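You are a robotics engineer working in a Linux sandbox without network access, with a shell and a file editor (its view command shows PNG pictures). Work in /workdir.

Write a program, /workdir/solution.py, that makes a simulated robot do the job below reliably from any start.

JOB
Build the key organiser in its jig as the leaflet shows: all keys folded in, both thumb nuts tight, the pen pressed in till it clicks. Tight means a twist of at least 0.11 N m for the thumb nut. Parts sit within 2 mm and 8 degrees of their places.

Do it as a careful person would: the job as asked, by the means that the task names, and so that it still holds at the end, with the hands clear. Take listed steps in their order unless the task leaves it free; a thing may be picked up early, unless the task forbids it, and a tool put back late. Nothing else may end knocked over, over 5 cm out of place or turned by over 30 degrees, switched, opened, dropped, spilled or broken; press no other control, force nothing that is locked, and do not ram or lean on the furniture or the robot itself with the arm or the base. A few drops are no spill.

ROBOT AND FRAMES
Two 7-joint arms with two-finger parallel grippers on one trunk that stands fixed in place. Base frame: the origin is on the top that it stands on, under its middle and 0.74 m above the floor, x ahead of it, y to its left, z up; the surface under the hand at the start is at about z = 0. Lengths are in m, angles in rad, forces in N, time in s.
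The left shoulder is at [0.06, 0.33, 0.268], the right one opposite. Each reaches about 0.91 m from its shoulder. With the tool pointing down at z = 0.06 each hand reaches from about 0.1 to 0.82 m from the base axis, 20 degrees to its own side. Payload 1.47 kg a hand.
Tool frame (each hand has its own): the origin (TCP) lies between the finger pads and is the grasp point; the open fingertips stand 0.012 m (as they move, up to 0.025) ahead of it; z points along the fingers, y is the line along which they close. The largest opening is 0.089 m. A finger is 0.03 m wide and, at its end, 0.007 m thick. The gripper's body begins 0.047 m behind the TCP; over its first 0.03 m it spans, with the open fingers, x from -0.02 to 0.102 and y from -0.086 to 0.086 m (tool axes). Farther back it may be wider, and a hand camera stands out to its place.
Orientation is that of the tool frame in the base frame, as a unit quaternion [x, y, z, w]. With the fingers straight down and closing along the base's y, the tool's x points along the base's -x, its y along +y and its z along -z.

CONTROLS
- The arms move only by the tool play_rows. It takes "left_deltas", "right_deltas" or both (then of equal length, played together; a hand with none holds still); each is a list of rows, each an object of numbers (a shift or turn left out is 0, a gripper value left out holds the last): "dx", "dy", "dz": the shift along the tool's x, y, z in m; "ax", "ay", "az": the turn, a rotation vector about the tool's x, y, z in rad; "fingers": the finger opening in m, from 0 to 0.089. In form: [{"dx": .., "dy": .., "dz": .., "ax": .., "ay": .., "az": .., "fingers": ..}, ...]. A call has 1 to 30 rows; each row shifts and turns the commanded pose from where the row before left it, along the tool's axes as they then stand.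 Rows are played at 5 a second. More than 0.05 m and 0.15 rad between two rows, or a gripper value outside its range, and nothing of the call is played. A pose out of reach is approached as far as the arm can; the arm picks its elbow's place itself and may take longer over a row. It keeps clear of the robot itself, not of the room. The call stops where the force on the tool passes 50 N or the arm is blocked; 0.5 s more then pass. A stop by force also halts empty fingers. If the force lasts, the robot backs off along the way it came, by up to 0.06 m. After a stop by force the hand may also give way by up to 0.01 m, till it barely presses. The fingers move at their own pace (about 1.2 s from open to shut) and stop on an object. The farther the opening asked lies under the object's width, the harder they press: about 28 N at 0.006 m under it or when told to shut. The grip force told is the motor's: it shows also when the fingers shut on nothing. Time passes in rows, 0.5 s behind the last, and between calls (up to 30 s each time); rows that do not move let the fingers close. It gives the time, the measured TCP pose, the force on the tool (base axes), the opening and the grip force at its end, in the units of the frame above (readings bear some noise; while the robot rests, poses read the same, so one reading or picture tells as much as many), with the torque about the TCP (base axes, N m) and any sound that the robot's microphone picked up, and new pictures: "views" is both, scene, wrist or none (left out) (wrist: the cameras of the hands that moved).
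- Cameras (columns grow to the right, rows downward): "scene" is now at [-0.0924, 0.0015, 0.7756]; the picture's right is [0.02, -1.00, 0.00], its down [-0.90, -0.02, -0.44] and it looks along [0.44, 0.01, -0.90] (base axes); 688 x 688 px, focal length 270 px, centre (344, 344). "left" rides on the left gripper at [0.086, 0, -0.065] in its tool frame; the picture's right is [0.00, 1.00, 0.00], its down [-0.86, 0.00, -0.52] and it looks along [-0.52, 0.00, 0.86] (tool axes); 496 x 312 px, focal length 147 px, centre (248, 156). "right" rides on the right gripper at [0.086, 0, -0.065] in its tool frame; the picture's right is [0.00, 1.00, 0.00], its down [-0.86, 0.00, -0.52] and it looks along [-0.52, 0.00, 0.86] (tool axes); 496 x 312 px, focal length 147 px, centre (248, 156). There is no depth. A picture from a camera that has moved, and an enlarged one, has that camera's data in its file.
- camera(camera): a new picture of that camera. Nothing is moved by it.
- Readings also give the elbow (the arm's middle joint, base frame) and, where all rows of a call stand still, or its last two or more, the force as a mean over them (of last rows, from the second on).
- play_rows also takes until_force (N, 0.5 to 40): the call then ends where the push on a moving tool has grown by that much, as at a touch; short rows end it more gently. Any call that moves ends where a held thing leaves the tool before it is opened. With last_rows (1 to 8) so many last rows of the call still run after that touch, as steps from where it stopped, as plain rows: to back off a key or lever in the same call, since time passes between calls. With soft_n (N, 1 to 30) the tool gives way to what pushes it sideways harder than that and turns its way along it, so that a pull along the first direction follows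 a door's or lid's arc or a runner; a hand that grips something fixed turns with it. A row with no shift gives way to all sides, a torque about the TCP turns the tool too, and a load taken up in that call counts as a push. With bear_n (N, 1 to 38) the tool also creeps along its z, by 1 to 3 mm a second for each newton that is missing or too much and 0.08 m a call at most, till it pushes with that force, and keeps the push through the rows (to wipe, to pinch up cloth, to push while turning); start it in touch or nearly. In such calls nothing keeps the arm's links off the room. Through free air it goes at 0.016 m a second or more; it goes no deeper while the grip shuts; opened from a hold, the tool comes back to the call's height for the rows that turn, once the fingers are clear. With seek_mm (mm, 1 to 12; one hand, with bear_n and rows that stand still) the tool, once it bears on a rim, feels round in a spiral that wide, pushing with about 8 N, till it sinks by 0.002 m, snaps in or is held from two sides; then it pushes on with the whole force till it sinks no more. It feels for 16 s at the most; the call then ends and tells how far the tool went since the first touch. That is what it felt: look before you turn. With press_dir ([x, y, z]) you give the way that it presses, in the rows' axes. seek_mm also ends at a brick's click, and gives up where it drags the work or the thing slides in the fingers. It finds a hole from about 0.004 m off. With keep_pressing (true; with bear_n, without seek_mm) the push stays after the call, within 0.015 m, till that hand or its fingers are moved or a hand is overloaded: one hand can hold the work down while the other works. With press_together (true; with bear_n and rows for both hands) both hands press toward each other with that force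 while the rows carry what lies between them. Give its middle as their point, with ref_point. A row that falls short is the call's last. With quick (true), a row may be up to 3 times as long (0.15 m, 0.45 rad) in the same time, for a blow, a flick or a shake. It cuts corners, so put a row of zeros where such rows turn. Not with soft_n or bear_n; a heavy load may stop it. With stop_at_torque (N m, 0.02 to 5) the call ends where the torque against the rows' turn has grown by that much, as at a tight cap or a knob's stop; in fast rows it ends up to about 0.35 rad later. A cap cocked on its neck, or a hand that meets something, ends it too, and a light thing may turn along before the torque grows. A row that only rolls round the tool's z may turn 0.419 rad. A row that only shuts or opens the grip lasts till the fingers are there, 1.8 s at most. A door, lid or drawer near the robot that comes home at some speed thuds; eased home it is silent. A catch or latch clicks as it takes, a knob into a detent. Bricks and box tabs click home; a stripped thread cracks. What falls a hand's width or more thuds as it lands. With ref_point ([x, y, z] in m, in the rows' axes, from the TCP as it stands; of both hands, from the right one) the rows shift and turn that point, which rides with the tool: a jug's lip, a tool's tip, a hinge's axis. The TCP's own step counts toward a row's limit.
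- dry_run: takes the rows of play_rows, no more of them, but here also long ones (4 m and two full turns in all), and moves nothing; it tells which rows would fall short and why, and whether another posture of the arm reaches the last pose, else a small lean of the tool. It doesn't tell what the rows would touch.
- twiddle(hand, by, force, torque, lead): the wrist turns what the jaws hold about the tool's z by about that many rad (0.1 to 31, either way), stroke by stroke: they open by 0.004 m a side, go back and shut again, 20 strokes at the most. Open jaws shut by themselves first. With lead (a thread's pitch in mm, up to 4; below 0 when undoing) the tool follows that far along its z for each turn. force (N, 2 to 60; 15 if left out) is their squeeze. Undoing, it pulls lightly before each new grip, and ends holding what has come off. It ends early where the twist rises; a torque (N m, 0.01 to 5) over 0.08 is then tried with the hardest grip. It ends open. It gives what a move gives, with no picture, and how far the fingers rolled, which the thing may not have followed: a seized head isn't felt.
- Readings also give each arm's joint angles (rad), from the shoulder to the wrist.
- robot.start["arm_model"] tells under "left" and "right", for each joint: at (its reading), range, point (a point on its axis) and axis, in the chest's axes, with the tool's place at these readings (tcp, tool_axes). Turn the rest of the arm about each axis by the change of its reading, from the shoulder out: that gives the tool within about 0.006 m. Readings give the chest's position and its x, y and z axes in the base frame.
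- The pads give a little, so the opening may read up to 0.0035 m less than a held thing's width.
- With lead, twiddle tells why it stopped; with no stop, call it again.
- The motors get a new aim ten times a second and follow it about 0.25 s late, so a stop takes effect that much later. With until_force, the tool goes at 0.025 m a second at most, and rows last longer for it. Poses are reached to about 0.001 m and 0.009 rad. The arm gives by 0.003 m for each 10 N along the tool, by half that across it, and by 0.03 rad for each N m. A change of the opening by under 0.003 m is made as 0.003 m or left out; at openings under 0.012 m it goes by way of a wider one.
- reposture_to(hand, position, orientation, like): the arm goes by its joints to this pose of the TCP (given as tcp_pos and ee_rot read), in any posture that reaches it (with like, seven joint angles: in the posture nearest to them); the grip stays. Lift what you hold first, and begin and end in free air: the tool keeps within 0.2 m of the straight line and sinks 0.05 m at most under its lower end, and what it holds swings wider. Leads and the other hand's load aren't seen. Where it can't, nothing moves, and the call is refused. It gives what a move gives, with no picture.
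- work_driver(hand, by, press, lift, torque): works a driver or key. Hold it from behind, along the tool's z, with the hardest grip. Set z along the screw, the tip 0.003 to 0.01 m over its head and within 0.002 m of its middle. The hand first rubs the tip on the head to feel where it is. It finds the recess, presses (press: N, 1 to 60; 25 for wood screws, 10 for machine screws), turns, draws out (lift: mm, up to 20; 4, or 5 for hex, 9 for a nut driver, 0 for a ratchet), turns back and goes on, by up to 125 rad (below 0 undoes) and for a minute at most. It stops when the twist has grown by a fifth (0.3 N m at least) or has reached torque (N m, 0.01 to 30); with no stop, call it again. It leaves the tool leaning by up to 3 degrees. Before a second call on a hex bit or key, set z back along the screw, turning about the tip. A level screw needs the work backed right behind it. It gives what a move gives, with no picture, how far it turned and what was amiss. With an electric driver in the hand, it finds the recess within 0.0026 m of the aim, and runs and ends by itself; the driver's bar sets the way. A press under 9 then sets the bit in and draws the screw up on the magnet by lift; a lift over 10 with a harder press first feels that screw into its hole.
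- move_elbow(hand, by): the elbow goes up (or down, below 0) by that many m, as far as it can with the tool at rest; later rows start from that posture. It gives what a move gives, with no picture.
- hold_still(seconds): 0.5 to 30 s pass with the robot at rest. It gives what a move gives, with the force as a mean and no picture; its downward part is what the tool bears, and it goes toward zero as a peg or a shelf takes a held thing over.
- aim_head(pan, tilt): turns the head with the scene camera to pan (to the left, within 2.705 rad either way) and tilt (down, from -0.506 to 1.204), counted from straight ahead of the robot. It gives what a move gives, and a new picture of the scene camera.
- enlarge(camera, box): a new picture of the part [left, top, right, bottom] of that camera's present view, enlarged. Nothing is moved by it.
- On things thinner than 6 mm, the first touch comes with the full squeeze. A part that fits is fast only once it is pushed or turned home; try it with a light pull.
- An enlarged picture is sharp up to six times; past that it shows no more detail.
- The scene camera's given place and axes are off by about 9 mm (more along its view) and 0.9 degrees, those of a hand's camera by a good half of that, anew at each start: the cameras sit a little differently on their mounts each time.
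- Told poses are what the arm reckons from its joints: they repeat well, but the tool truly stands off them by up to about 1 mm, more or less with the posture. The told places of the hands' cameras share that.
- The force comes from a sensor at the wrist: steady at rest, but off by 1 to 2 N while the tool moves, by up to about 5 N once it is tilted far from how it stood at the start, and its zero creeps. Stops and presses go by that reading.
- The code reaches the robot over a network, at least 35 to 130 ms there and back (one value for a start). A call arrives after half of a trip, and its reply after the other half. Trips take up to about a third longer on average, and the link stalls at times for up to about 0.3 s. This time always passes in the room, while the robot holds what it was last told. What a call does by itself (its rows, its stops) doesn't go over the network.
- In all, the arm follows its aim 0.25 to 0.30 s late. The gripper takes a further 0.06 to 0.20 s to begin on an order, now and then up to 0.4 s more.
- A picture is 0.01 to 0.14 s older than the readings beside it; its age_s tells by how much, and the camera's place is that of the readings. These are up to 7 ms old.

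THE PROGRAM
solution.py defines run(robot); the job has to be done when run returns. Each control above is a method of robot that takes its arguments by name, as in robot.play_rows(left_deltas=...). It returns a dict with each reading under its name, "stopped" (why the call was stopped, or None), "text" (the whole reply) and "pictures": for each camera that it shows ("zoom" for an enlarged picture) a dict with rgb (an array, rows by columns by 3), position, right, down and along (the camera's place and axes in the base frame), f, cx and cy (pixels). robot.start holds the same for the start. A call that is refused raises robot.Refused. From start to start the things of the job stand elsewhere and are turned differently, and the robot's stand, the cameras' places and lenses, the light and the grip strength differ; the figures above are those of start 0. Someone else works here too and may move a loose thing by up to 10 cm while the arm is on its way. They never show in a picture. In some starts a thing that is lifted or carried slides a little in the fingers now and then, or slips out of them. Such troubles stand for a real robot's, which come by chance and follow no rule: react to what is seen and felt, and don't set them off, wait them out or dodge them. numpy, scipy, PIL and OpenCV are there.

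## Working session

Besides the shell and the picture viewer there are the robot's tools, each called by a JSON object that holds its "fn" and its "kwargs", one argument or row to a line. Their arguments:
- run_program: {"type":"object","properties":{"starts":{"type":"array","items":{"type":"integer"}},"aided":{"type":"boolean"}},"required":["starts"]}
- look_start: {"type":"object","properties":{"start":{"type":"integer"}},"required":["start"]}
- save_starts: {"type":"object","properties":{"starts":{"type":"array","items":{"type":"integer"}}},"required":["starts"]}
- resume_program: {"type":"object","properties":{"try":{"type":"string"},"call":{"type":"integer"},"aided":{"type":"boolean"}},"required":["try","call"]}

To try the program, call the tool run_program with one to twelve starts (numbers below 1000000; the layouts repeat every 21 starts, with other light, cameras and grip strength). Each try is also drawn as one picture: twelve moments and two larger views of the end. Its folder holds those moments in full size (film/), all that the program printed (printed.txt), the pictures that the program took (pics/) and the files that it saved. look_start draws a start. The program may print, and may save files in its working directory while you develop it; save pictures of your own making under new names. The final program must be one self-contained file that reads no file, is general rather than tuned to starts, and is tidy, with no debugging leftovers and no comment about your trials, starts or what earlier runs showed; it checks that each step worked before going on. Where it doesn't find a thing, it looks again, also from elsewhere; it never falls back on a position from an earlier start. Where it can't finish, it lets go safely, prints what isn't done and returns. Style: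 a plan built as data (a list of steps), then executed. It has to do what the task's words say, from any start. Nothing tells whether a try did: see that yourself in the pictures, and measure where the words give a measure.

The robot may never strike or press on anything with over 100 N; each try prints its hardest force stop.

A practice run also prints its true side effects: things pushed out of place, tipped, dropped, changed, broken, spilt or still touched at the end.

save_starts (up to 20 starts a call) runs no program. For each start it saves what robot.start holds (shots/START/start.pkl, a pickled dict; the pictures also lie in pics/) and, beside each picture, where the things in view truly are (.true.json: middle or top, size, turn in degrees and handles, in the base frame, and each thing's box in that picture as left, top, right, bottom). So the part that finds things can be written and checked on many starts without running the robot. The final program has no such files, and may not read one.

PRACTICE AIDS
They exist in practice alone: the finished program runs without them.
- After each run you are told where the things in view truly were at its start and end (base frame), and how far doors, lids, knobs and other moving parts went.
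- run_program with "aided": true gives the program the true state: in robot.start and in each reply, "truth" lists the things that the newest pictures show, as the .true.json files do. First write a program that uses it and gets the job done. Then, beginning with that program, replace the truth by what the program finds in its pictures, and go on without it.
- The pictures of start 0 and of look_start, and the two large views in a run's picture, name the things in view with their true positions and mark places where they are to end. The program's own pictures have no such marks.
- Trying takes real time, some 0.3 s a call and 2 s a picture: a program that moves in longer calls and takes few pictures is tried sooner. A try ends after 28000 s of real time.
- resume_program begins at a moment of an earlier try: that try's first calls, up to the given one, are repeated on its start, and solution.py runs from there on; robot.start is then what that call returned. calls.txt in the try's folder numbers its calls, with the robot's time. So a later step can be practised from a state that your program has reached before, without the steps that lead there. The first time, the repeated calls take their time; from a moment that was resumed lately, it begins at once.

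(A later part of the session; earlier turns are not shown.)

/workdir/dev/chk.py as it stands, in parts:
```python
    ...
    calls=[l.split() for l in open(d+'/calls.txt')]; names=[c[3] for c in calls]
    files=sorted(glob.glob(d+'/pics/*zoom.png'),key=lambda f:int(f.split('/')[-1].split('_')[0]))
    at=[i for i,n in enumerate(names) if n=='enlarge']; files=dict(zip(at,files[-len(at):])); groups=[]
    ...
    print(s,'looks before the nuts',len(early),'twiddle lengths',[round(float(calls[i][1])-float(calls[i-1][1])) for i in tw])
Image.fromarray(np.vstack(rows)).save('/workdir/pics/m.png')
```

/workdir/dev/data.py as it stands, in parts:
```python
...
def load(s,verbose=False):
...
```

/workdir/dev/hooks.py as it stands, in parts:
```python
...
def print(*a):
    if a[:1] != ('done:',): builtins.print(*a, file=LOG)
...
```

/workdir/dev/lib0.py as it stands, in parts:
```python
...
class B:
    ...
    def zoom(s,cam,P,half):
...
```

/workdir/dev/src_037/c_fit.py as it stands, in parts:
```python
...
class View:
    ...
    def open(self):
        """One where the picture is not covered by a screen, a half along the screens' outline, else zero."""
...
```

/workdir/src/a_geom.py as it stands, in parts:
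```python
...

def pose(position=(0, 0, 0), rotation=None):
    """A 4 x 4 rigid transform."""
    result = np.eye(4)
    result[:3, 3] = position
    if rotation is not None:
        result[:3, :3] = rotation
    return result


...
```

{"fn": "run_program", "kwargs": {
  "starts": [58,59,60,61,62,63,74]
}}

```text
start 58: the program ran to its end; ended at 934 s after 481 calls; force stops 0; side effects: none; picture: runs/042_start58/film.png
truly, at the start (base frame, m): key jig middle [0.386, 0.1, 0.009], turned 104.0 degrees; post scale middle [0.336, 0.473, 0.025], turned -61.0 degrees; brass door key middle [0.327, 0.413, 0.017], turned -92.0 degrees; brass door key middle [0.282, 0.414, 0.017], turned -92.0 degrees; steel door key middle [0.327, -0.119, 0.017], turned -94.0 degrees; steel door key middle [0.282, -0.116, 0.017], turned -94.0 degrees; liner plate middle [0.376, 0.383, 0.021], turned -92.0 degrees; spacer ring middle [0.325, 0.337, 0.018], turned -92.0 degrees; spacer ring middle [0.28, 0.338, 0.018], turned -92.0 degrees; pen scale middle [0.425, -0.154, 0.02], turned -94.0 degrees; thumb nut middle [0.455, -0.254, 0.006], turned 63.0 degrees; thumb nut middle [0.439, -0.063, 0.01], turned -26.0 degrees; mini pen middle [0.307, -0.224, 0.011], turned 100.0 degrees; key organiser parts board middle [0.356, 0.384, 0.009], turned -92.0 degrees; key organiser leaflet middle [0.612, 0.047, 0.133], turned -90.0 degrees; key organiser parts board middle [0.355, -0.149, 0.008], turned -94.0 degrees
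truly, at the end (base frame, m): key jig middle [0.386, 0.1, 0.009], turned 104.0 degrees; post scale middle [0.386, 0.099, 0.029], turned -76.0 degrees; brass door key middle [0.378, 0.129, 0.021], turned -78.0 degrees; brass door key middle [0.394, 0.069, 0.021], turned 103.0 degrees; liner plate middle [0.386, 0.099, 0.023], turned 103.0 degrees; spacer ring middle [0.375, 0.145, 0.028], turned -108.0 degrees; spacer ring middle [0.398, 0.054, 0.028], turned -48.0 degrees; pen scale middle [0.387, 0.099, 0.034], turned -76.0 degrees; thumb nut middle [0.397, 0.054, 0.044], turned 63.0 degrees; thumb nut middle [0.375, 0.145, 0.044], turned -69.0 degrees; mini pen middle [0.387, 0.098, 0.04], turned 104.0 degrees; key organiser leaflet middle [0.612, 0.047, 0.133], turned -90.0 degrees; key organiser parts board middle [0.355, -0.15, 0.008], turned -94.0 degrees; key organiser parts board middle [0.356, 0.384, 0.009], turned -92.0 degrees
done: lay the post scale in the jig's pocket
done: put a brass key on its post
done: put a brass key on its post
done: have both brass keys folded in
done: put the liner on the posts
done: put a steel key on its post
done: put a steel key on its post
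done: put a spacer ring on its post
done: put a spacer ring on its post
done: have both steel keys folded in
done: put the pen scale on the posts, slot up
done: screw a thumb nut on tight
done: screw a thumb nut on tight
done: press the pen in till it clicks

start 59: the program ran to its end; ended at 864 s after 423 calls; force stops 0; side effects: none; picture: runs/042_start59/film.png
truly, at the start (base frame, m): key jig middle [0.386, -0.234, 0.009], turned 85.0 degrees; post scale middle [0.482, 0.129, 0.016], turned -80.0 degrees; brass door key middle [0.324, 0.098, 0.017], turned -97.0 degrees; brass door key middle [0.279, 0.103, 0.017], turned -97.0 degrees; steel door key middle [0.323, -0.454, 0.017], turned -92.0 degrees; steel door key middle [0.278, -0.453, 0.017], turned -92.0 degrees; liner plate middle [0.37, 0.064, 0.017], turned -97.0 degrees; spacer ring middle [0.315, 0.023, 0.018], turned -97.0 degrees; spacer ring middle [0.27, 0.028, 0.018], turned -97.0 degrees; pen scale middle [0.422, -0.485, 0.02], turned -92.0 degrees; thumb nut middle [0.296, -0.521, 0.014], turned 38.0 degrees; thumb nut middle [0.403, -0.393, 0.009], turned -134.0 degrees; mini pen middle [0.373, -0.482, 0.015], turned -92.0 degrees; key organiser leaflet middle [0.593, -0.174, 0.133], turned -90.0 degrees; key organiser parts board middle [0.351, 0.067, 0.009], turned -97.0 degrees; key organiser parts board middle [0.352, -0.483, 0.008], turned -92.0 degrees
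truly, at the end (base frame, m): key jig middle [0.386, -0.234, 0.009], turned 85.0 degrees; post scale middle [0.386, -0.233, 0.029], turned 85.0 degrees; brass door key middle [0.388, -0.202, 0.021], turned -96.0 degrees; brass door key middle [0.383, -0.264, 0.021], turned 84.0 degrees; steel door key middle [0.388, -0.202, 0.025], turned -95.0 degrees; liner plate middle [0.386, -0.233, 0.023], turned -96.0 degrees; spacer ring middle [0.39, -0.186, 0.028], turned -165.0 degrees; pen scale middle [0.386, -0.233, 0.034], turned -95.0 degrees; thumb nut middle [0.381, -0.28, 0.044], turned 75.0 degrees; thumb nut middle [0.39, -0.187, 0.044], turned -180.0 degrees; mini pen middle [0.386, -0.232, 0.04], turned -95.0 degrees; key organiser leaflet middle [0.593, -0.174, 0.133], turned -90.0 degrees; key organiser parts board middle [0.352, -0.483, 0.008], turned -92.0 degrees; key organiser parts board middle [0.351, 0.067, 0.009], turned -97.0 degrees
the post scale caught on the pocket's rim
done: lay the post scale in the jig's pocket
done: put a brass key on its post
done: put a brass key on its post
done: have both brass keys folded in
done: put the liner on the posts
done: put a steel key on its post
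done: put a steel key on its post
done: put a spacer ring on its post
done: put a spacer ring on its post
done: have both steel keys folded in
done: put the pen scale on the posts, slot up
done: screw a thumb nut on tight
done: screw a thumb nut on tight
done: press the pen in till it clicks

start 60: the program ran to its end; ended at 882 s after 451 calls; force stops 0; side effects: none; picture: runs/042_start60/film.png
truly, at the start (base frame, m): key jig middle [0.39, 0.131, 0.009], turned -113.0 degrees; post scale middle [0.475, 0.378, 0.023], turned -14.0 degrees; brass door key middle [0.328, 0.41, 0.017], turned -89.0 degrees; brass door key middle [0.283, 0.409, 0.017], turned -89.0 degrees; steel door key middle [0.33, -0.132, 0.017], turned -90.0 degrees; steel door key middle [0.285, -0.132, 0.017], turned -90.0 degrees; liner plate middle [0.378, 0.383, 0.017], turned -89.0 degrees; spacer ring middle [0.33, 0.334, 0.018], turned -89.0 degrees; spacer ring middle [0.285, 0.333, 0.018], turned -89.0 degrees; pen scale middle [0.43, -0.16, 0.02], turned -90.0 degrees; thumb nut middle [0.281, -0.184, 0.014], turned -175.0 degrees; thumb nut middle [0.329, -0.254, 0.008], turned 68.0 degrees; mini pen middle [0.237, -0.096, 0.003], turned 83.0 degrees; key organiser leaflet middle [0.581, 0.104, 0.133], turned -89.0 degrees; key organiser parts board middle [0.358, 0.383, 0.009], turned -89.0 degrees; key organiser parts board middle [0.36, -0.16, 0.008], turned -90.0 degrees
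truly, at the end (base frame, m): key jig middle [0.39, 0.131, 0.009], turned -113.0 degrees; post scale middle [0.391, 0.131, 0.029], turned -113.0 degrees; brass door key middle [0.403, 0.16, 0.021], turned -114.0 degrees; brass door key middle [0.378, 0.103, 0.021], turned 66.0 degrees; steel door key middle [0.403, 0.16, 0.025], turned -114.0 degrees; steel door key middle [0.379, 0.103, 0.025], turned 66.0 degrees; liner plate middle [0.391, 0.131, 0.023], turned -114.0 degrees; spacer ring middle [0.409, 0.175, 0.028], turned -108.0 degrees; spacer ring middle [0.373, 0.088, 0.028], turned -52.0 degrees; pen scale middle [0.391, 0.131, 0.034], turned -113.0 degrees; thumb nut middle [0.409, 0.174, 0.044], turned 176.0 degrees; thumb nut middle [0.372, 0.088, 0.044], turned 65.0 degrees; mini pen middle [0.39, 0.13, 0.04], turned 67.0 degrees; key organiser leaflet middle [0.581, 0.104, 0.133], turned -89.0 degrees; key organiser parts board middle [0.36, -0.16, 0.008], turned -90.0 degrees; key organiser parts board middle [0.358, 0.383, 0.009], turned -89.0 degrees
done: lay the post scale in the jig's pocket
done: put a brass key on its post
done: put a brass key on its post
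done: have both brass keys folded in
done: put the liner on the posts
done: put a steel key on its post
done: put a steel key on its post
done: put a spacer ring on its post
done: put a spacer ring on its post
done: have both steel keys folded in
done: put the pen scale on the posts, slot up
done: screw a thumb nut on tight
done: screw a thumb nut on tight
done: press the pen in till it clicks

start 61: the program ran to its end; ended at 925 s after 476 calls; force stops 0; side effects: none; picture: runs/042_start61/film.png
truly, at the start (base frame, m): key jig middle [0.382, 0.079, 0.009], turned -175.0 degrees; post scale middle [0.289, 0.367, 0.028], turned 69.0 degrees; brass door key middle [0.325, 0.306, 0.017], turned -94.0 degrees; brass door key middle [0.279, 0.306, 0.017], turned -95.0 degrees; steel door key middle [0.33, -0.232, 0.017], turned -90.0 degrees; steel door key middle [0.285, -0.232, 0.017], turned -90.0 degrees; liner plate middle [0.373, 0.275, 0.017], turned -94.0 degrees; spacer ring middle [0.32, 0.23, 0.018], turned -94.0 degrees; spacer ring middle [0.275, 0.233, 0.018], turned -94.0 degrees; pen scale middle [0.43, -0.26, 0.02], turned -90.0 degrees; thumb nut middle [0.47, -0.352, 0.008], turned 0.0 degrees; thumb nut middle [0.263, -0.299, 0.014], turned 69.0 degrees; mini pen middle [0.42, -0.17, 0.009], turned 12.0 degrees; key organiser parts board middle [0.353, 0.276, 0.009], turned -94.0 degrees; key organiser leaflet middle [0.607, -0.044, 0.133], turned -89.0 degrees; key organiser parts board middle [0.36, -0.26, 0.008], turned -90.0 degrees
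truly, at the end (base frame, m): key jig middle [0.382, 0.079, 0.009], turned -175.0 degrees; post scale middle [0.383, 0.079, 0.029], turned 5.0 degrees; brass door key middle [0.414, 0.082, 0.021], turned -175.0 degrees; brass door key middle [0.352, 0.077, 0.021], turned 5.0 degrees; steel door key middle [0.414, 0.083, 0.025], turned -175.0 degrees; steel door key middle [0.351, 0.076, 0.025], turned 5.0 degrees; liner plate middle [0.383, 0.08, 0.023], turned -175.0 degrees; spacer ring middle [0.43, 0.084, 0.028], turned -92.0 degrees; spacer ring middle [0.335, 0.075, 0.028], turned -122.0 degrees; pen scale middle [0.383, 0.08, 0.034], turned 5.0 degrees; thumb nut middle [0.336, 0.075, 0.044], turned 69.0 degrees; thumb nut middle [0.429, 0.083, 0.044], turned 87.0 degrees; mini pen middle [0.384, 0.08, 0.04], turned -175.0 degrees; key organiser parts board middle [0.353, 0.276, 0.009], turned -94.0 degrees; key organiser leaflet middle [0.607, -0.044, 0.133], turned -89.0 degrees; key organiser parts board middle [0.36, -0.26, 0.008], turned -90.0 degrees
done: lay the post scale in the jig's pocket
done: put a brass key on its post
done: put a brass key on its post
done: have both brass keys folded in
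done: put the liner on the posts
done: put a steel key on its post
done: put a steel key on its post
done: put a spacer ring on its post
done: put a spacer ring on its post
done: have both steel keys folded in
done: put the pen scale on the posts, slot up
done: screw a thumb nut on tight
done: screw a thumb nut on tight
done: press the pen in till it clicks

start 62: the program ran to its end; ended at 1020 s after 675 calls; force stops 1, the hardest at 50 N; side effects: none; picture: runs/042_start62/film.png
truly, at the start (base frame, m): key jig middle [0.224, -0.12, 0.009], turned 101.0 degrees; post scale middle [0.335, 0.319, 0.024], turned 44.0 degrees; brass door key middle [0.275, 0.268, 0.017], turned -95.0 degrees; brass door key middle [0.231, 0.274, 0.017], turned -97.0 degrees; steel door key middle [0.28, -0.282, 0.017], turned -90.0 degrees; steel door key middle [0.235, -0.282, 0.017], turned -90.0 degrees; liner plate middle [0.322, 0.235, 0.023], turned -97.0 degrees; spacer ring middle [0.266, 0.193, 0.018], turned -97.0 degrees; spacer ring middle [0.222, 0.199, 0.018], turned -97.0 degrees; pen scale middle [0.38, -0.31, 0.02], turned -90.0 degrees; thumb nut middle [0.319, -0.217, 0.008], turned -149.0 degrees; thumb nut middle [0.257, -0.402, 0.01], turned 154.0 degrees; mini pen middle [0.364, -0.417, 0.003], turned -173.0 degrees; key organiser leaflet middle [0.554, -0.018, 0.133], turned -91.0 degrees; key organiser parts board middle [0.31, -0.31, 0.008], turned -90.0 degrees; key organiser parts board middle [0.302, 0.237, 0.009], turned -97.0 degrees
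truly, at the end (base frame, m): key jig middle [0.224, -0.12, 0.009], turned 101.0 degrees; post scale middle [0.224, -0.12, 0.029], turned 101.0 degrees; brass door key middle [0.217, -0.089, 0.021], turned -79.0 degrees; brass door key middle [0.23, -0.15, 0.021], turned 101.0 degrees; steel door key middle [0.28, -0.282, 0.017], turned -90.0 degrees; steel door key middle [0.235, -0.282, 0.017], turned -90.0 degrees; liner plate middle [0.347, 0.227, 0.009], turned -97.0 degrees; spacer ring middle [0.271, 0.212, 0.018], turned -96.0 degrees; spacer ring middle [0.226, 0.217, 0.018], turned -96.0 degrees; pen scale middle [0.38, -0.31, 0.02], turned -90.0 degrees; thumb nut middle [0.319, -0.217, 0.008], turned -149.0 degrees; thumb nut middle [0.257, -0.402, 0.01], turned 154.0 degrees; mini pen middle [0.364, -0.417, 0.003], turned -173.0 degrees; key organiser parts board middle [0.307, 0.257, 0.009], turned -96.0 degrees; key organiser leaflet middle [0.554, -0.018, 0.133], turned -91.0 degrees; key organiser parts board middle [0.31, -0.31, 0.008], turned -90.0 degrees
the post scale slipped out of the fingers
the right hand did not get to its goal: None
the left hand did not get to its goal: None
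the right hand did not get to its goal: None
the left hand did not get to its goal: None
the left hand did not get to its goal: stopped in row 2 (left hand): the force on the tool passed its limit at 50 N (the readings are from after the stop); the commanded pose is now the measured one
the left hand did not get to its goal: None
the fingers did not close on the post scale as they should
the fingers did not close on the post scale as they should
done: lay the post scale in the jig's pocket
done: put a brass key on its post
done: put a brass key on its post
done: have both brass keys folded in
the fingers did not close on the liner as they should
the fingers met something on their way to the liner
the fingers met something on their way to the liner
the fingers met something on their way to the liner
the fingers met something on their way to the liner
the fingers met something on their way to the liner
the fingers met something on their way to the liner
the fingers met something on their way to the liner
the fingers met something on their way to the liner
the fingers met something on their way to the liner
the fingers met something on their way to the liner
the fingers met something on their way to the liner
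the fingers met something on their way to the liner
the fingers met something on their way to the liner
NOT DONE: put the liner on the posts
NOT DONE: put a steel key on its post
NOT DONE: put a steel key on its post
NOT DONE: put a spacer ring on its post
NOT DONE: put a spacer ring on its post
NOT DONE: have both steel keys folded in
NOT DONE: put the pen scale on the posts, slot up
NOT DONE: screw a thumb nut on tight
NOT DONE: screw a thumb nut on tight
NOT DONE: press the pen in till it clicks

start 63: the program ran to its end; ended at 906 s after 477 calls; force stops 0; side effects: none; picture: runs/042_start63/film.png
truly, at the start (base frame, m): key jig middle [0.259, 0.101, 0.009], turned -45.0 degrees; post scale middle [0.359, 0.305, 0.03], turned -81.0 degrees; brass door key middle [0.28, 0.358, 0.017], turned -90.0 degrees; brass door key middle [0.235, 0.358, 0.017], turned -90.0 degrees; steel door key middle [0.28, -0.182, 0.017], turned -90.0 degrees; steel door key middle [0.235, -0.182, 0.017], turned -90.0 degrees; liner plate middle [0.33, 0.33, 0.017], turned -90.0 degrees; spacer ring middle [0.28, 0.282, 0.018], turned -90.0 degrees; spacer ring middle [0.235, 0.282, 0.018], turned -90.0 degrees; pen scale middle [0.38, -0.21, 0.02], turned -90.0 degrees; thumb nut middle [0.197, -0.19, 0.008], turned -164.0 degrees; thumb nut middle [0.199, -0.272, 0.01], turned 180.0 degrees; mini pen middle [0.33, -0.209, 0.015], turned -90.0 degrees; key organiser parts board middle [0.31, 0.33, 0.009], turned -90.0 degrees; key organiser leaflet middle [0.535, 0.118, 0.133], turned -92.0 degrees; key organiser parts board middle [0.31, -0.21, 0.008], turned -90.0 degrees
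truly, at the end (base frame, m): key jig middle [0.259, 0.101, 0.009], turned -45.0 degrees; post scale middle [0.26, 0.101, 0.029], turned 135.0 degrees; brass door key middle [0.282, 0.079, 0.021], turned 133.0 degrees; brass door key middle [0.238, 0.123, 0.021], turned -45.0 degrees; liner plate middle [0.26, 0.1, 0.023], turned -45.0 degrees; spacer ring middle [0.226, 0.134, 0.028], turned -46.0 degrees; spacer ring middle [0.292, 0.067, 0.028], turned -158.0 degrees; pen scale middle [0.26, 0.101, 0.034], turned -45.0 degrees; thumb nut middle [0.227, 0.134, 0.044], turned 77.0 degrees; thumb nut middle [0.293, 0.067, 0.044], turned -149.0 degrees; mini pen middle [0.259, 0.101, 0.04], turned -45.0 degrees; key organiser leaflet middle [0.535, 0.118, 0.133], turned -92.0 degrees; key organiser parts board middle [0.31, 0.33, 0.009], turned -90.0 degrees; key organiser parts board middle [0.31, -0.21, 0.008], turned -90.0 degrees
done: lay the post scale in the jig's pocket
done: put a brass key on its post
done: put a brass key on its post
done: have both brass keys folded in
done: put the liner on the posts
done: put a steel key on its post
done: put a steel key on its post
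done: put a spacer ring on its post
done: put a spacer ring on its post
done: have both steel keys folded in
done: put the pen scale on the posts, slot up
done: screw a thumb nut on tight
done: screw a thumb nut on tight
done: press the pen in till it clicks

start 74: the program ran to its end; ended at 1011 s after 523 calls; force stops 0; side effects: none; picture: runs/042_start74/film.png
truly, at the start (base frame, m): key jig middle [0.289, 0.09, 0.009], turned 57.0 degrees; post scale middle [0.193, 0.282, 0.032], turned -128.0 degrees; brass door key middle [0.23, 0.308, 0.017], turned -91.0 degrees; brass door key middle [0.185, 0.307, 0.021], turned -90.0 degrees; steel door key middle [0.222, -0.23, 0.017], turned -94.0 degrees; steel door key middle [0.177, -0.227, 0.017], turned -94.0 degrees; liner plate middle [0.28, 0.28, 0.017], turned -90.0 degrees; spacer ring middle [0.23, 0.232, 0.018], turned -90.0 degrees; spacer ring middle [0.185, 0.232, 0.018], turned -90.0 degrees; pen scale middle [0.32, -0.265, 0.02], turned -94.0 degrees; thumb nut middle [0.197, -0.174, 0.014], turned 48.0 degrees; thumb nut middle [0.256, -0.354, 0.008], turned 102.0 degrees; mini pen middle [0.281, -0.168, 0.008], turned 90.0 degrees; key organiser leaflet middle [0.495, 0.079, 0.133], turned -86.0 degrees; key organiser parts board middle [0.26, 0.28, 0.009], turned -90.0 degrees; key organiser parts board middle [0.25, -0.26, 0.008], turned -94.0 degrees
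truly, at the end (base frame, m): key jig middle [0.289, 0.09, 0.009], turned 57.0 degrees; post scale middle [0.289, 0.091, 0.029], turned -123.0 degrees; liner plate middle [0.289, 0.091, 0.023], turned -124.0 degrees; pen scale middle [0.288, 0.09, 0.034], turned -123.0 degrees; thumb nut middle [0.263, 0.051, 0.044], turned -3.0 degrees; thumb nut middle [0.315, 0.13, 0.044], turned 87.0 degrees; mini pen middle [0.287, 0.089, 0.04], turned 57.0 degrees; key organiser leaflet middle [0.495, 0.079, 0.133], turned -86.0 degrees; key organiser parts board middle [0.26, 0.28, 0.009], turned -90.0 degrees; key organiser parts board middle [0.25, -0.26, 0.008], turned -94.0 degrees
done: lay the post scale in the jig's pocket
done: put a brass key on its post
done: put a brass key on its post
done: have both brass keys folded in
done: put the liner on the posts
done: put a steel key on its post
done: put a steel key on its post
done: put a spacer ring on its post
done: put a spacer ring on its post
done: have both steel keys folded in
done: put the pen scale on the posts, slot up
done: screw a thumb nut on tight
done: screw a thumb nut on tight
the fingers did not close on the pen as they should
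done: press the pen in till it clicks
```

View /workdir/runs/042_start62/film.png

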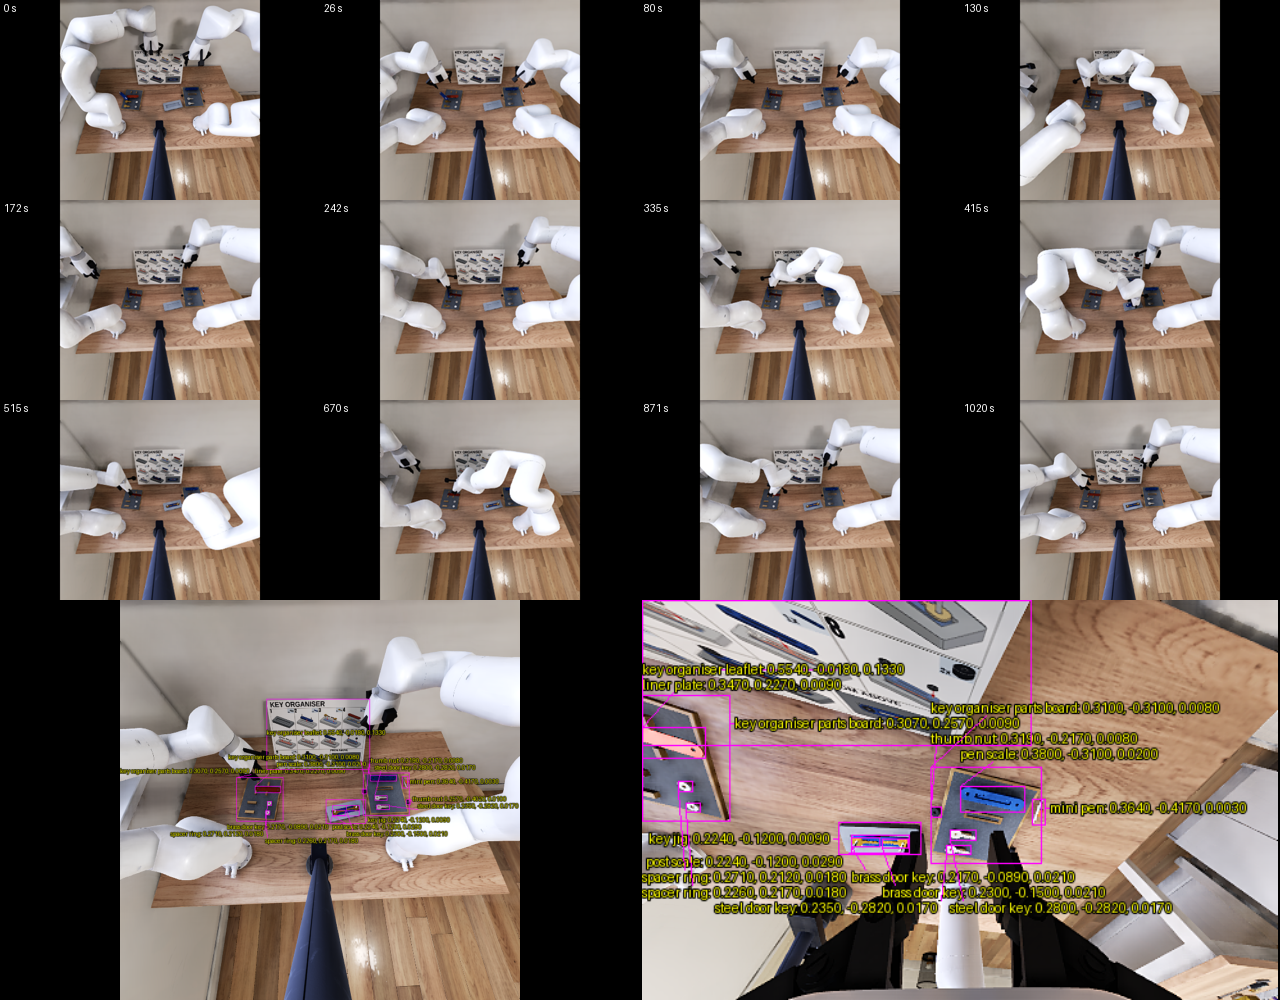

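```bash
cd /workdir; cp solution.py dev/final_042.py; grep -v "enlarge\|hold_still" runs/042_start62/calls.txt | awk '{printf "%s:%s:%s ",$1,$2,substr($4,1,4)}' | cut -c1-3500; echo; head -3 runs/042_start62/calls.txt; ls runs/042_start62/pics | wc -l
```

```text
1:1.9:repo 2:3.9:repo 17:14.8:repo 21:20.5:repo 25:24.6:repo 29:30.3:repo 33:63.0:repo 34:63.1:dry_ 35:64.8:play 39:67.2:play 43:69.6:play 44:72.6:play 45:74.2:play 46:75.6:play 47:76.9:play 48:78.1:play 49:79.5:repo 53:84.7:repo 57:109.6:repo 58:111.7:repo 59:114.4:repo 60:114.5:dry_ 61:117.2:play 65:119.6:play 69:122.0:play 70:130.0:play 71:137.1:play 72:139.0:repo 73:140.7:repo 74:142.6:repo 75:147.2:repo 76:147.4:dry_ 77:149.0:play 81:151.4:play 85:153.8:play 86:162.2:play 87:169.5:play 88:171.6:repo 89:173.5:repo 90:176.0:repo 91:178.9:repo 92:179.0:dry_ 96:182.2:play 100:184.6:play 101:202.6:play 102:211.3:play 103:213.6:repo 104:215.6:repo 105:217.4:repo 106:219.7:repo 107:219.8:dry_ 111:222.2:play 115:224.6:play 116:241.7:play 117:249.0:play 118:251.4:repo 119:253.5:repo 120:253.7:dry_ 124:256.2:play 128:258.6:play 129:266.7:play 130:273.3:play 131:276.0:repo 132:279.0:repo 133:279.1:dry_ 136:281.4:play 139:283.7:play 140:296.2:play 141:307.1:play 142:308.9:repo 143:311.1:repo 144:314.0:repo 145:315.4:repo 146:315.6:dry_ 149:318.6:play 152:320.9:play 153:334.7:play 154:336.7:play 155:339.0:play 156:340.0:play 157:341.1:play 158:344.9:repo 159:346.9:repo 160:347.8:play 161:348.6:play 165:351.0:play 171:355.8:play 172:357.4:play 173:358.6:play 174:359.9:play 175:360.7:play 176:363.4:repo 177:364.6:repo 178:366.5:repo 179:367.4:play 180:368.2:play 184:370.6:play 190:375.4:play 191:377.1:play 192:378.3:play 193:379.5:play 194:380.4:play 195:382.9:repo 196:384.8:repo 197:384.9:dry_ 198:386.0:play 199:387.2:play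 200:388.5:play 201:389.5:play 202:390.5:play 203:393.0:repo 204:394.9:repo 205:395.0:dry_ 206:396.3:play 210:398.7:play 214:401.1:play 215:403.4:play 216:405.1:play 217:406.3:play 218:407.6:play 219:408.8:play 220:410.3:repo 221:410.5:dry_ 231:414.7:play 232:416.8:play 233:418.0:play 234:419.2:play 238:424.7:repo 239:427.1:repo 240:429.1:repo 241:429.2:dry_ 242:430.5:play 245:432.8:play 248:435.1:play 249:438.1:play 250:439.8:play 251:441.2:play 252:442.4:play 253:443.5:play 254:446.1:repo 255:446.2:dry_ 259:448.8:play 260:452.2:play 261:453.0:play 262:454.3:play 263:455.5:play 267:460.7:repo 268:463.2:repo 269:463.3:dry_ 272:465.6:play 275:468.0:play 276:471.1:play 277:472.6:play 278:474.0:play 279:475.1:play 280:476.1:play 281:478.1:repo 282:481.6:repo 283:481.7:dry_ 287:484.2:play 288:487.5:play 289:488.4:play 290:489.4:play 291:490.6:play 295:495.8:repo 296:498.8:repo 302:507.3:repo 303:507.4:dry_ 304:509.6:play 310:512.3:play 316:514.9:play 317:520.7:play 318:522.3:play 319:524.5:play 320:526.9:play 321:527.8:play 322:528.9:play 323:530.3:repo 327:534.2:repo 328:536.6:repo 329:539.7:repo 333:552.0:repo 334:554.8:repo 335:554.9:dry_ 336:556.1:play 340:558.5:play 344:560.9:play 345:566.6:play 346:567.8:play 347:568.7:play 348:569.9:play 349:571.3:repo 353:575.0:repo 354:577.2:repo 358:590.5:repo 359:592.3:repo 360:592.4:dry_ 364:594.8:play 368:597.3:play 369:602.2:play 370:603.5:play 371:604.3:play 372:605.4:play 373:607.2:repo 377:610.2:repo 378:614.2:repo 382:628.6:repo 383:628.8:dry_ 384:630.2:play 388:632.6:play 392:635.0:play 393:640.7:play 394:641.9:play 395:642.8:play 396:644.6:play 397:647.2:repo 398:648.8:repo 402:652.7:repo 403:655.5:repo 404:658.1:repo 408:670.0:repo 409:670.1:dry_ 413:672.5:play 417:674.9:play 418:679.5:play 419:680.7:play 420:681.6:play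 421:682.6:play 422:685.2:repo 423:686.8:repo 427:689.9:repo 428:691.8:repo 432:702.8:repo 433:706.9:repo 434:707.0:dry_ 438:709.4:play 442:711.8:play 443:714.5:

1 1.9 s reposture_to
2 3.9 s reposture_to
3 5.0 s hold_still
446
```

```bash
cd /workdir; cat > dev/pics_at.py <<'EOF'
# python3 dev/pics_at.py RUN_startS call call ... : the joined pictures that begin at or after these calls
import sys,glob,json,cv2,numpy as np
from PIL import Image
d='/workdir/runs/'+sys.argv[1]; names=[l.split()[3] for l in open(d+'/calls.txt')]
files=sorted(glob.glob(d+'/pics/*zoom.png'),key=lambda f:int(f.split('/')[-1].split('_')[0])); at=[i for i,n in enumerate(names) if n=='enlarge']; files=dict(zip(at,files[-len(at):]))
ims=[]
for c in map(int,sys.argv[2:]):
    i=next(k for k in at if k>=c-1); g=[]
    while i<len(names) and names[i]=='enlarge': g.append(i); i+=1
    J=[json.load(open(files[k][:-3]+'json')) for k in g]; cols=len({round(j['cx']) for j in J}); t=[np.array(Image.open(files[k]).convert('RGB')) for k in g]
    im=np.vstack([np.hstack(t[k:k+cols]) for k in range(0,len(t),cols)]); s=min(500/im.shape[1],400/im.shape[0]); im=cv2.resize(im,None,fx=s,fy=s,interpolation=cv2.INTER_AREA)
    im=np.pad(im,((0,402-im.shape[0]),(0,502-im.shape[1]),(0,0))); cv2.putText(im,str(g[0]+1),(3,18),0,.6,(255,255,0),2); ims.append(im); print(g[0]+1,np.round(J[0]['position'],3),np.round(J[0]['along'],2))
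ims+=[0*ims[0]]*(-len(ims)%3); Image.fromarray(np.vstack([np.hstack(ims[k:k+3]) for k in range(0,len(ims),3)])).save('/workdir/pics/m.png')
EOF
python3 dev/pics_at.py 042_start62 36 50 62 78 93 121 147 162 207
```

```text
37 [0.4   0.397 0.149] [-0.4  -0.49 -0.77]
51 [0.418 0.367 0.3  ] [-0.45 -0.26 -0.85]
63 [0.394 0.336 0.173] [ 0.09 -0.36 -0.93]
79 [0.393 0.339 0.172] [ 0.09 -0.38 -0.92]
94 [0.434 0.187 0.157] [-0.14  0.52 -0.85]
122 [0.383 0.395 0.125] [ 0.19 -0.79 -0.58]
148 [0.421 0.272 0.206] [-0.07  0.13 -0.99]
163 [0.201 0.046 0.397] [ 0.25 -0.27 -0.93]
208 [ 0.335 -0.067  0.156] [-0.    0.52 -0.85]
```

View /workdir/pics/m.png

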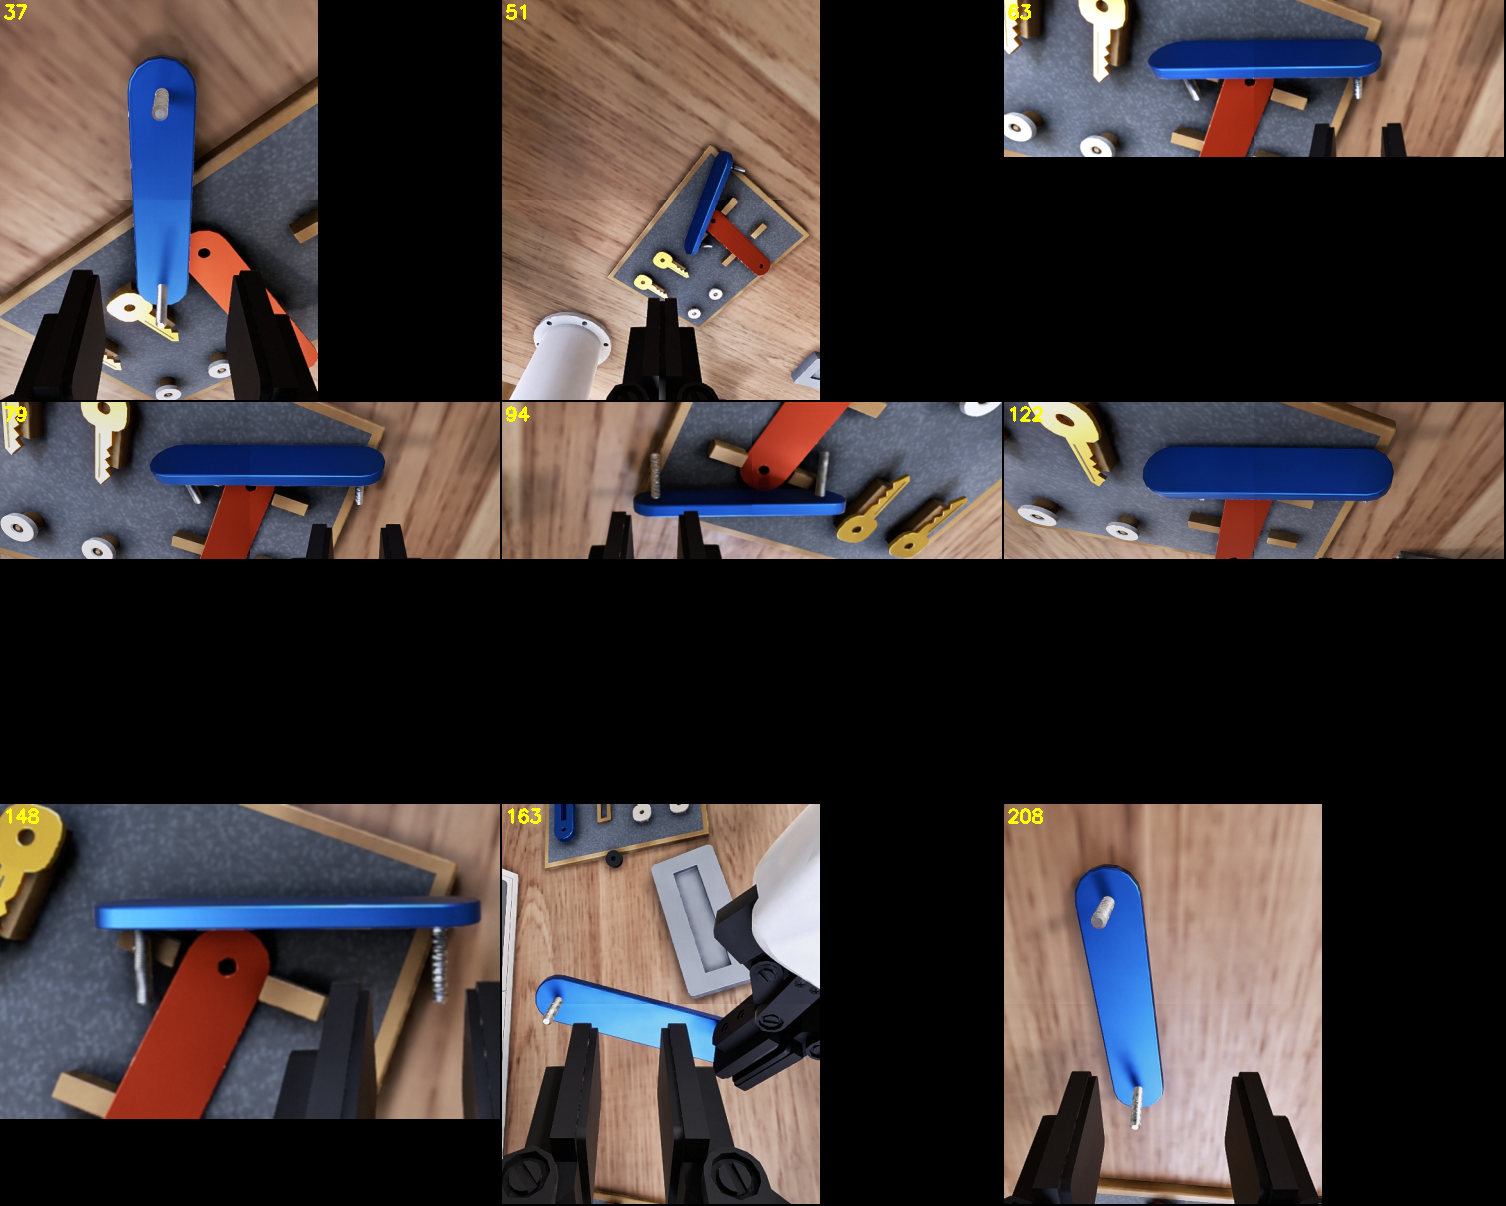

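```bash
cd /workdir; ls; wc -l src/*; ls runs | tail -20
```

```text
dev
pics
runs
shots
show_truth.py
solution.py
src
start0
   263 src/a_geom.py
   102 src/b_parts.py
   323 src/c_fit.py
   283 src/d_kinds.py
    89 src/e_chain.py
   178 src/f_arm.py
   184 src/g_motion.py
   326 src/h_scene.py
   204 src/i_holds.py
   432 src/j_job.py
  2384 total
039_start2
039_start5
039_start53
039_start7
040_start0
041_start14
041_start16
041_start18
041_start2
041_start5
041_start53
041_start7
041_start9
042_start58
042_start59
042_start60
042_start61
042_start62
042_start63
042_start74
```

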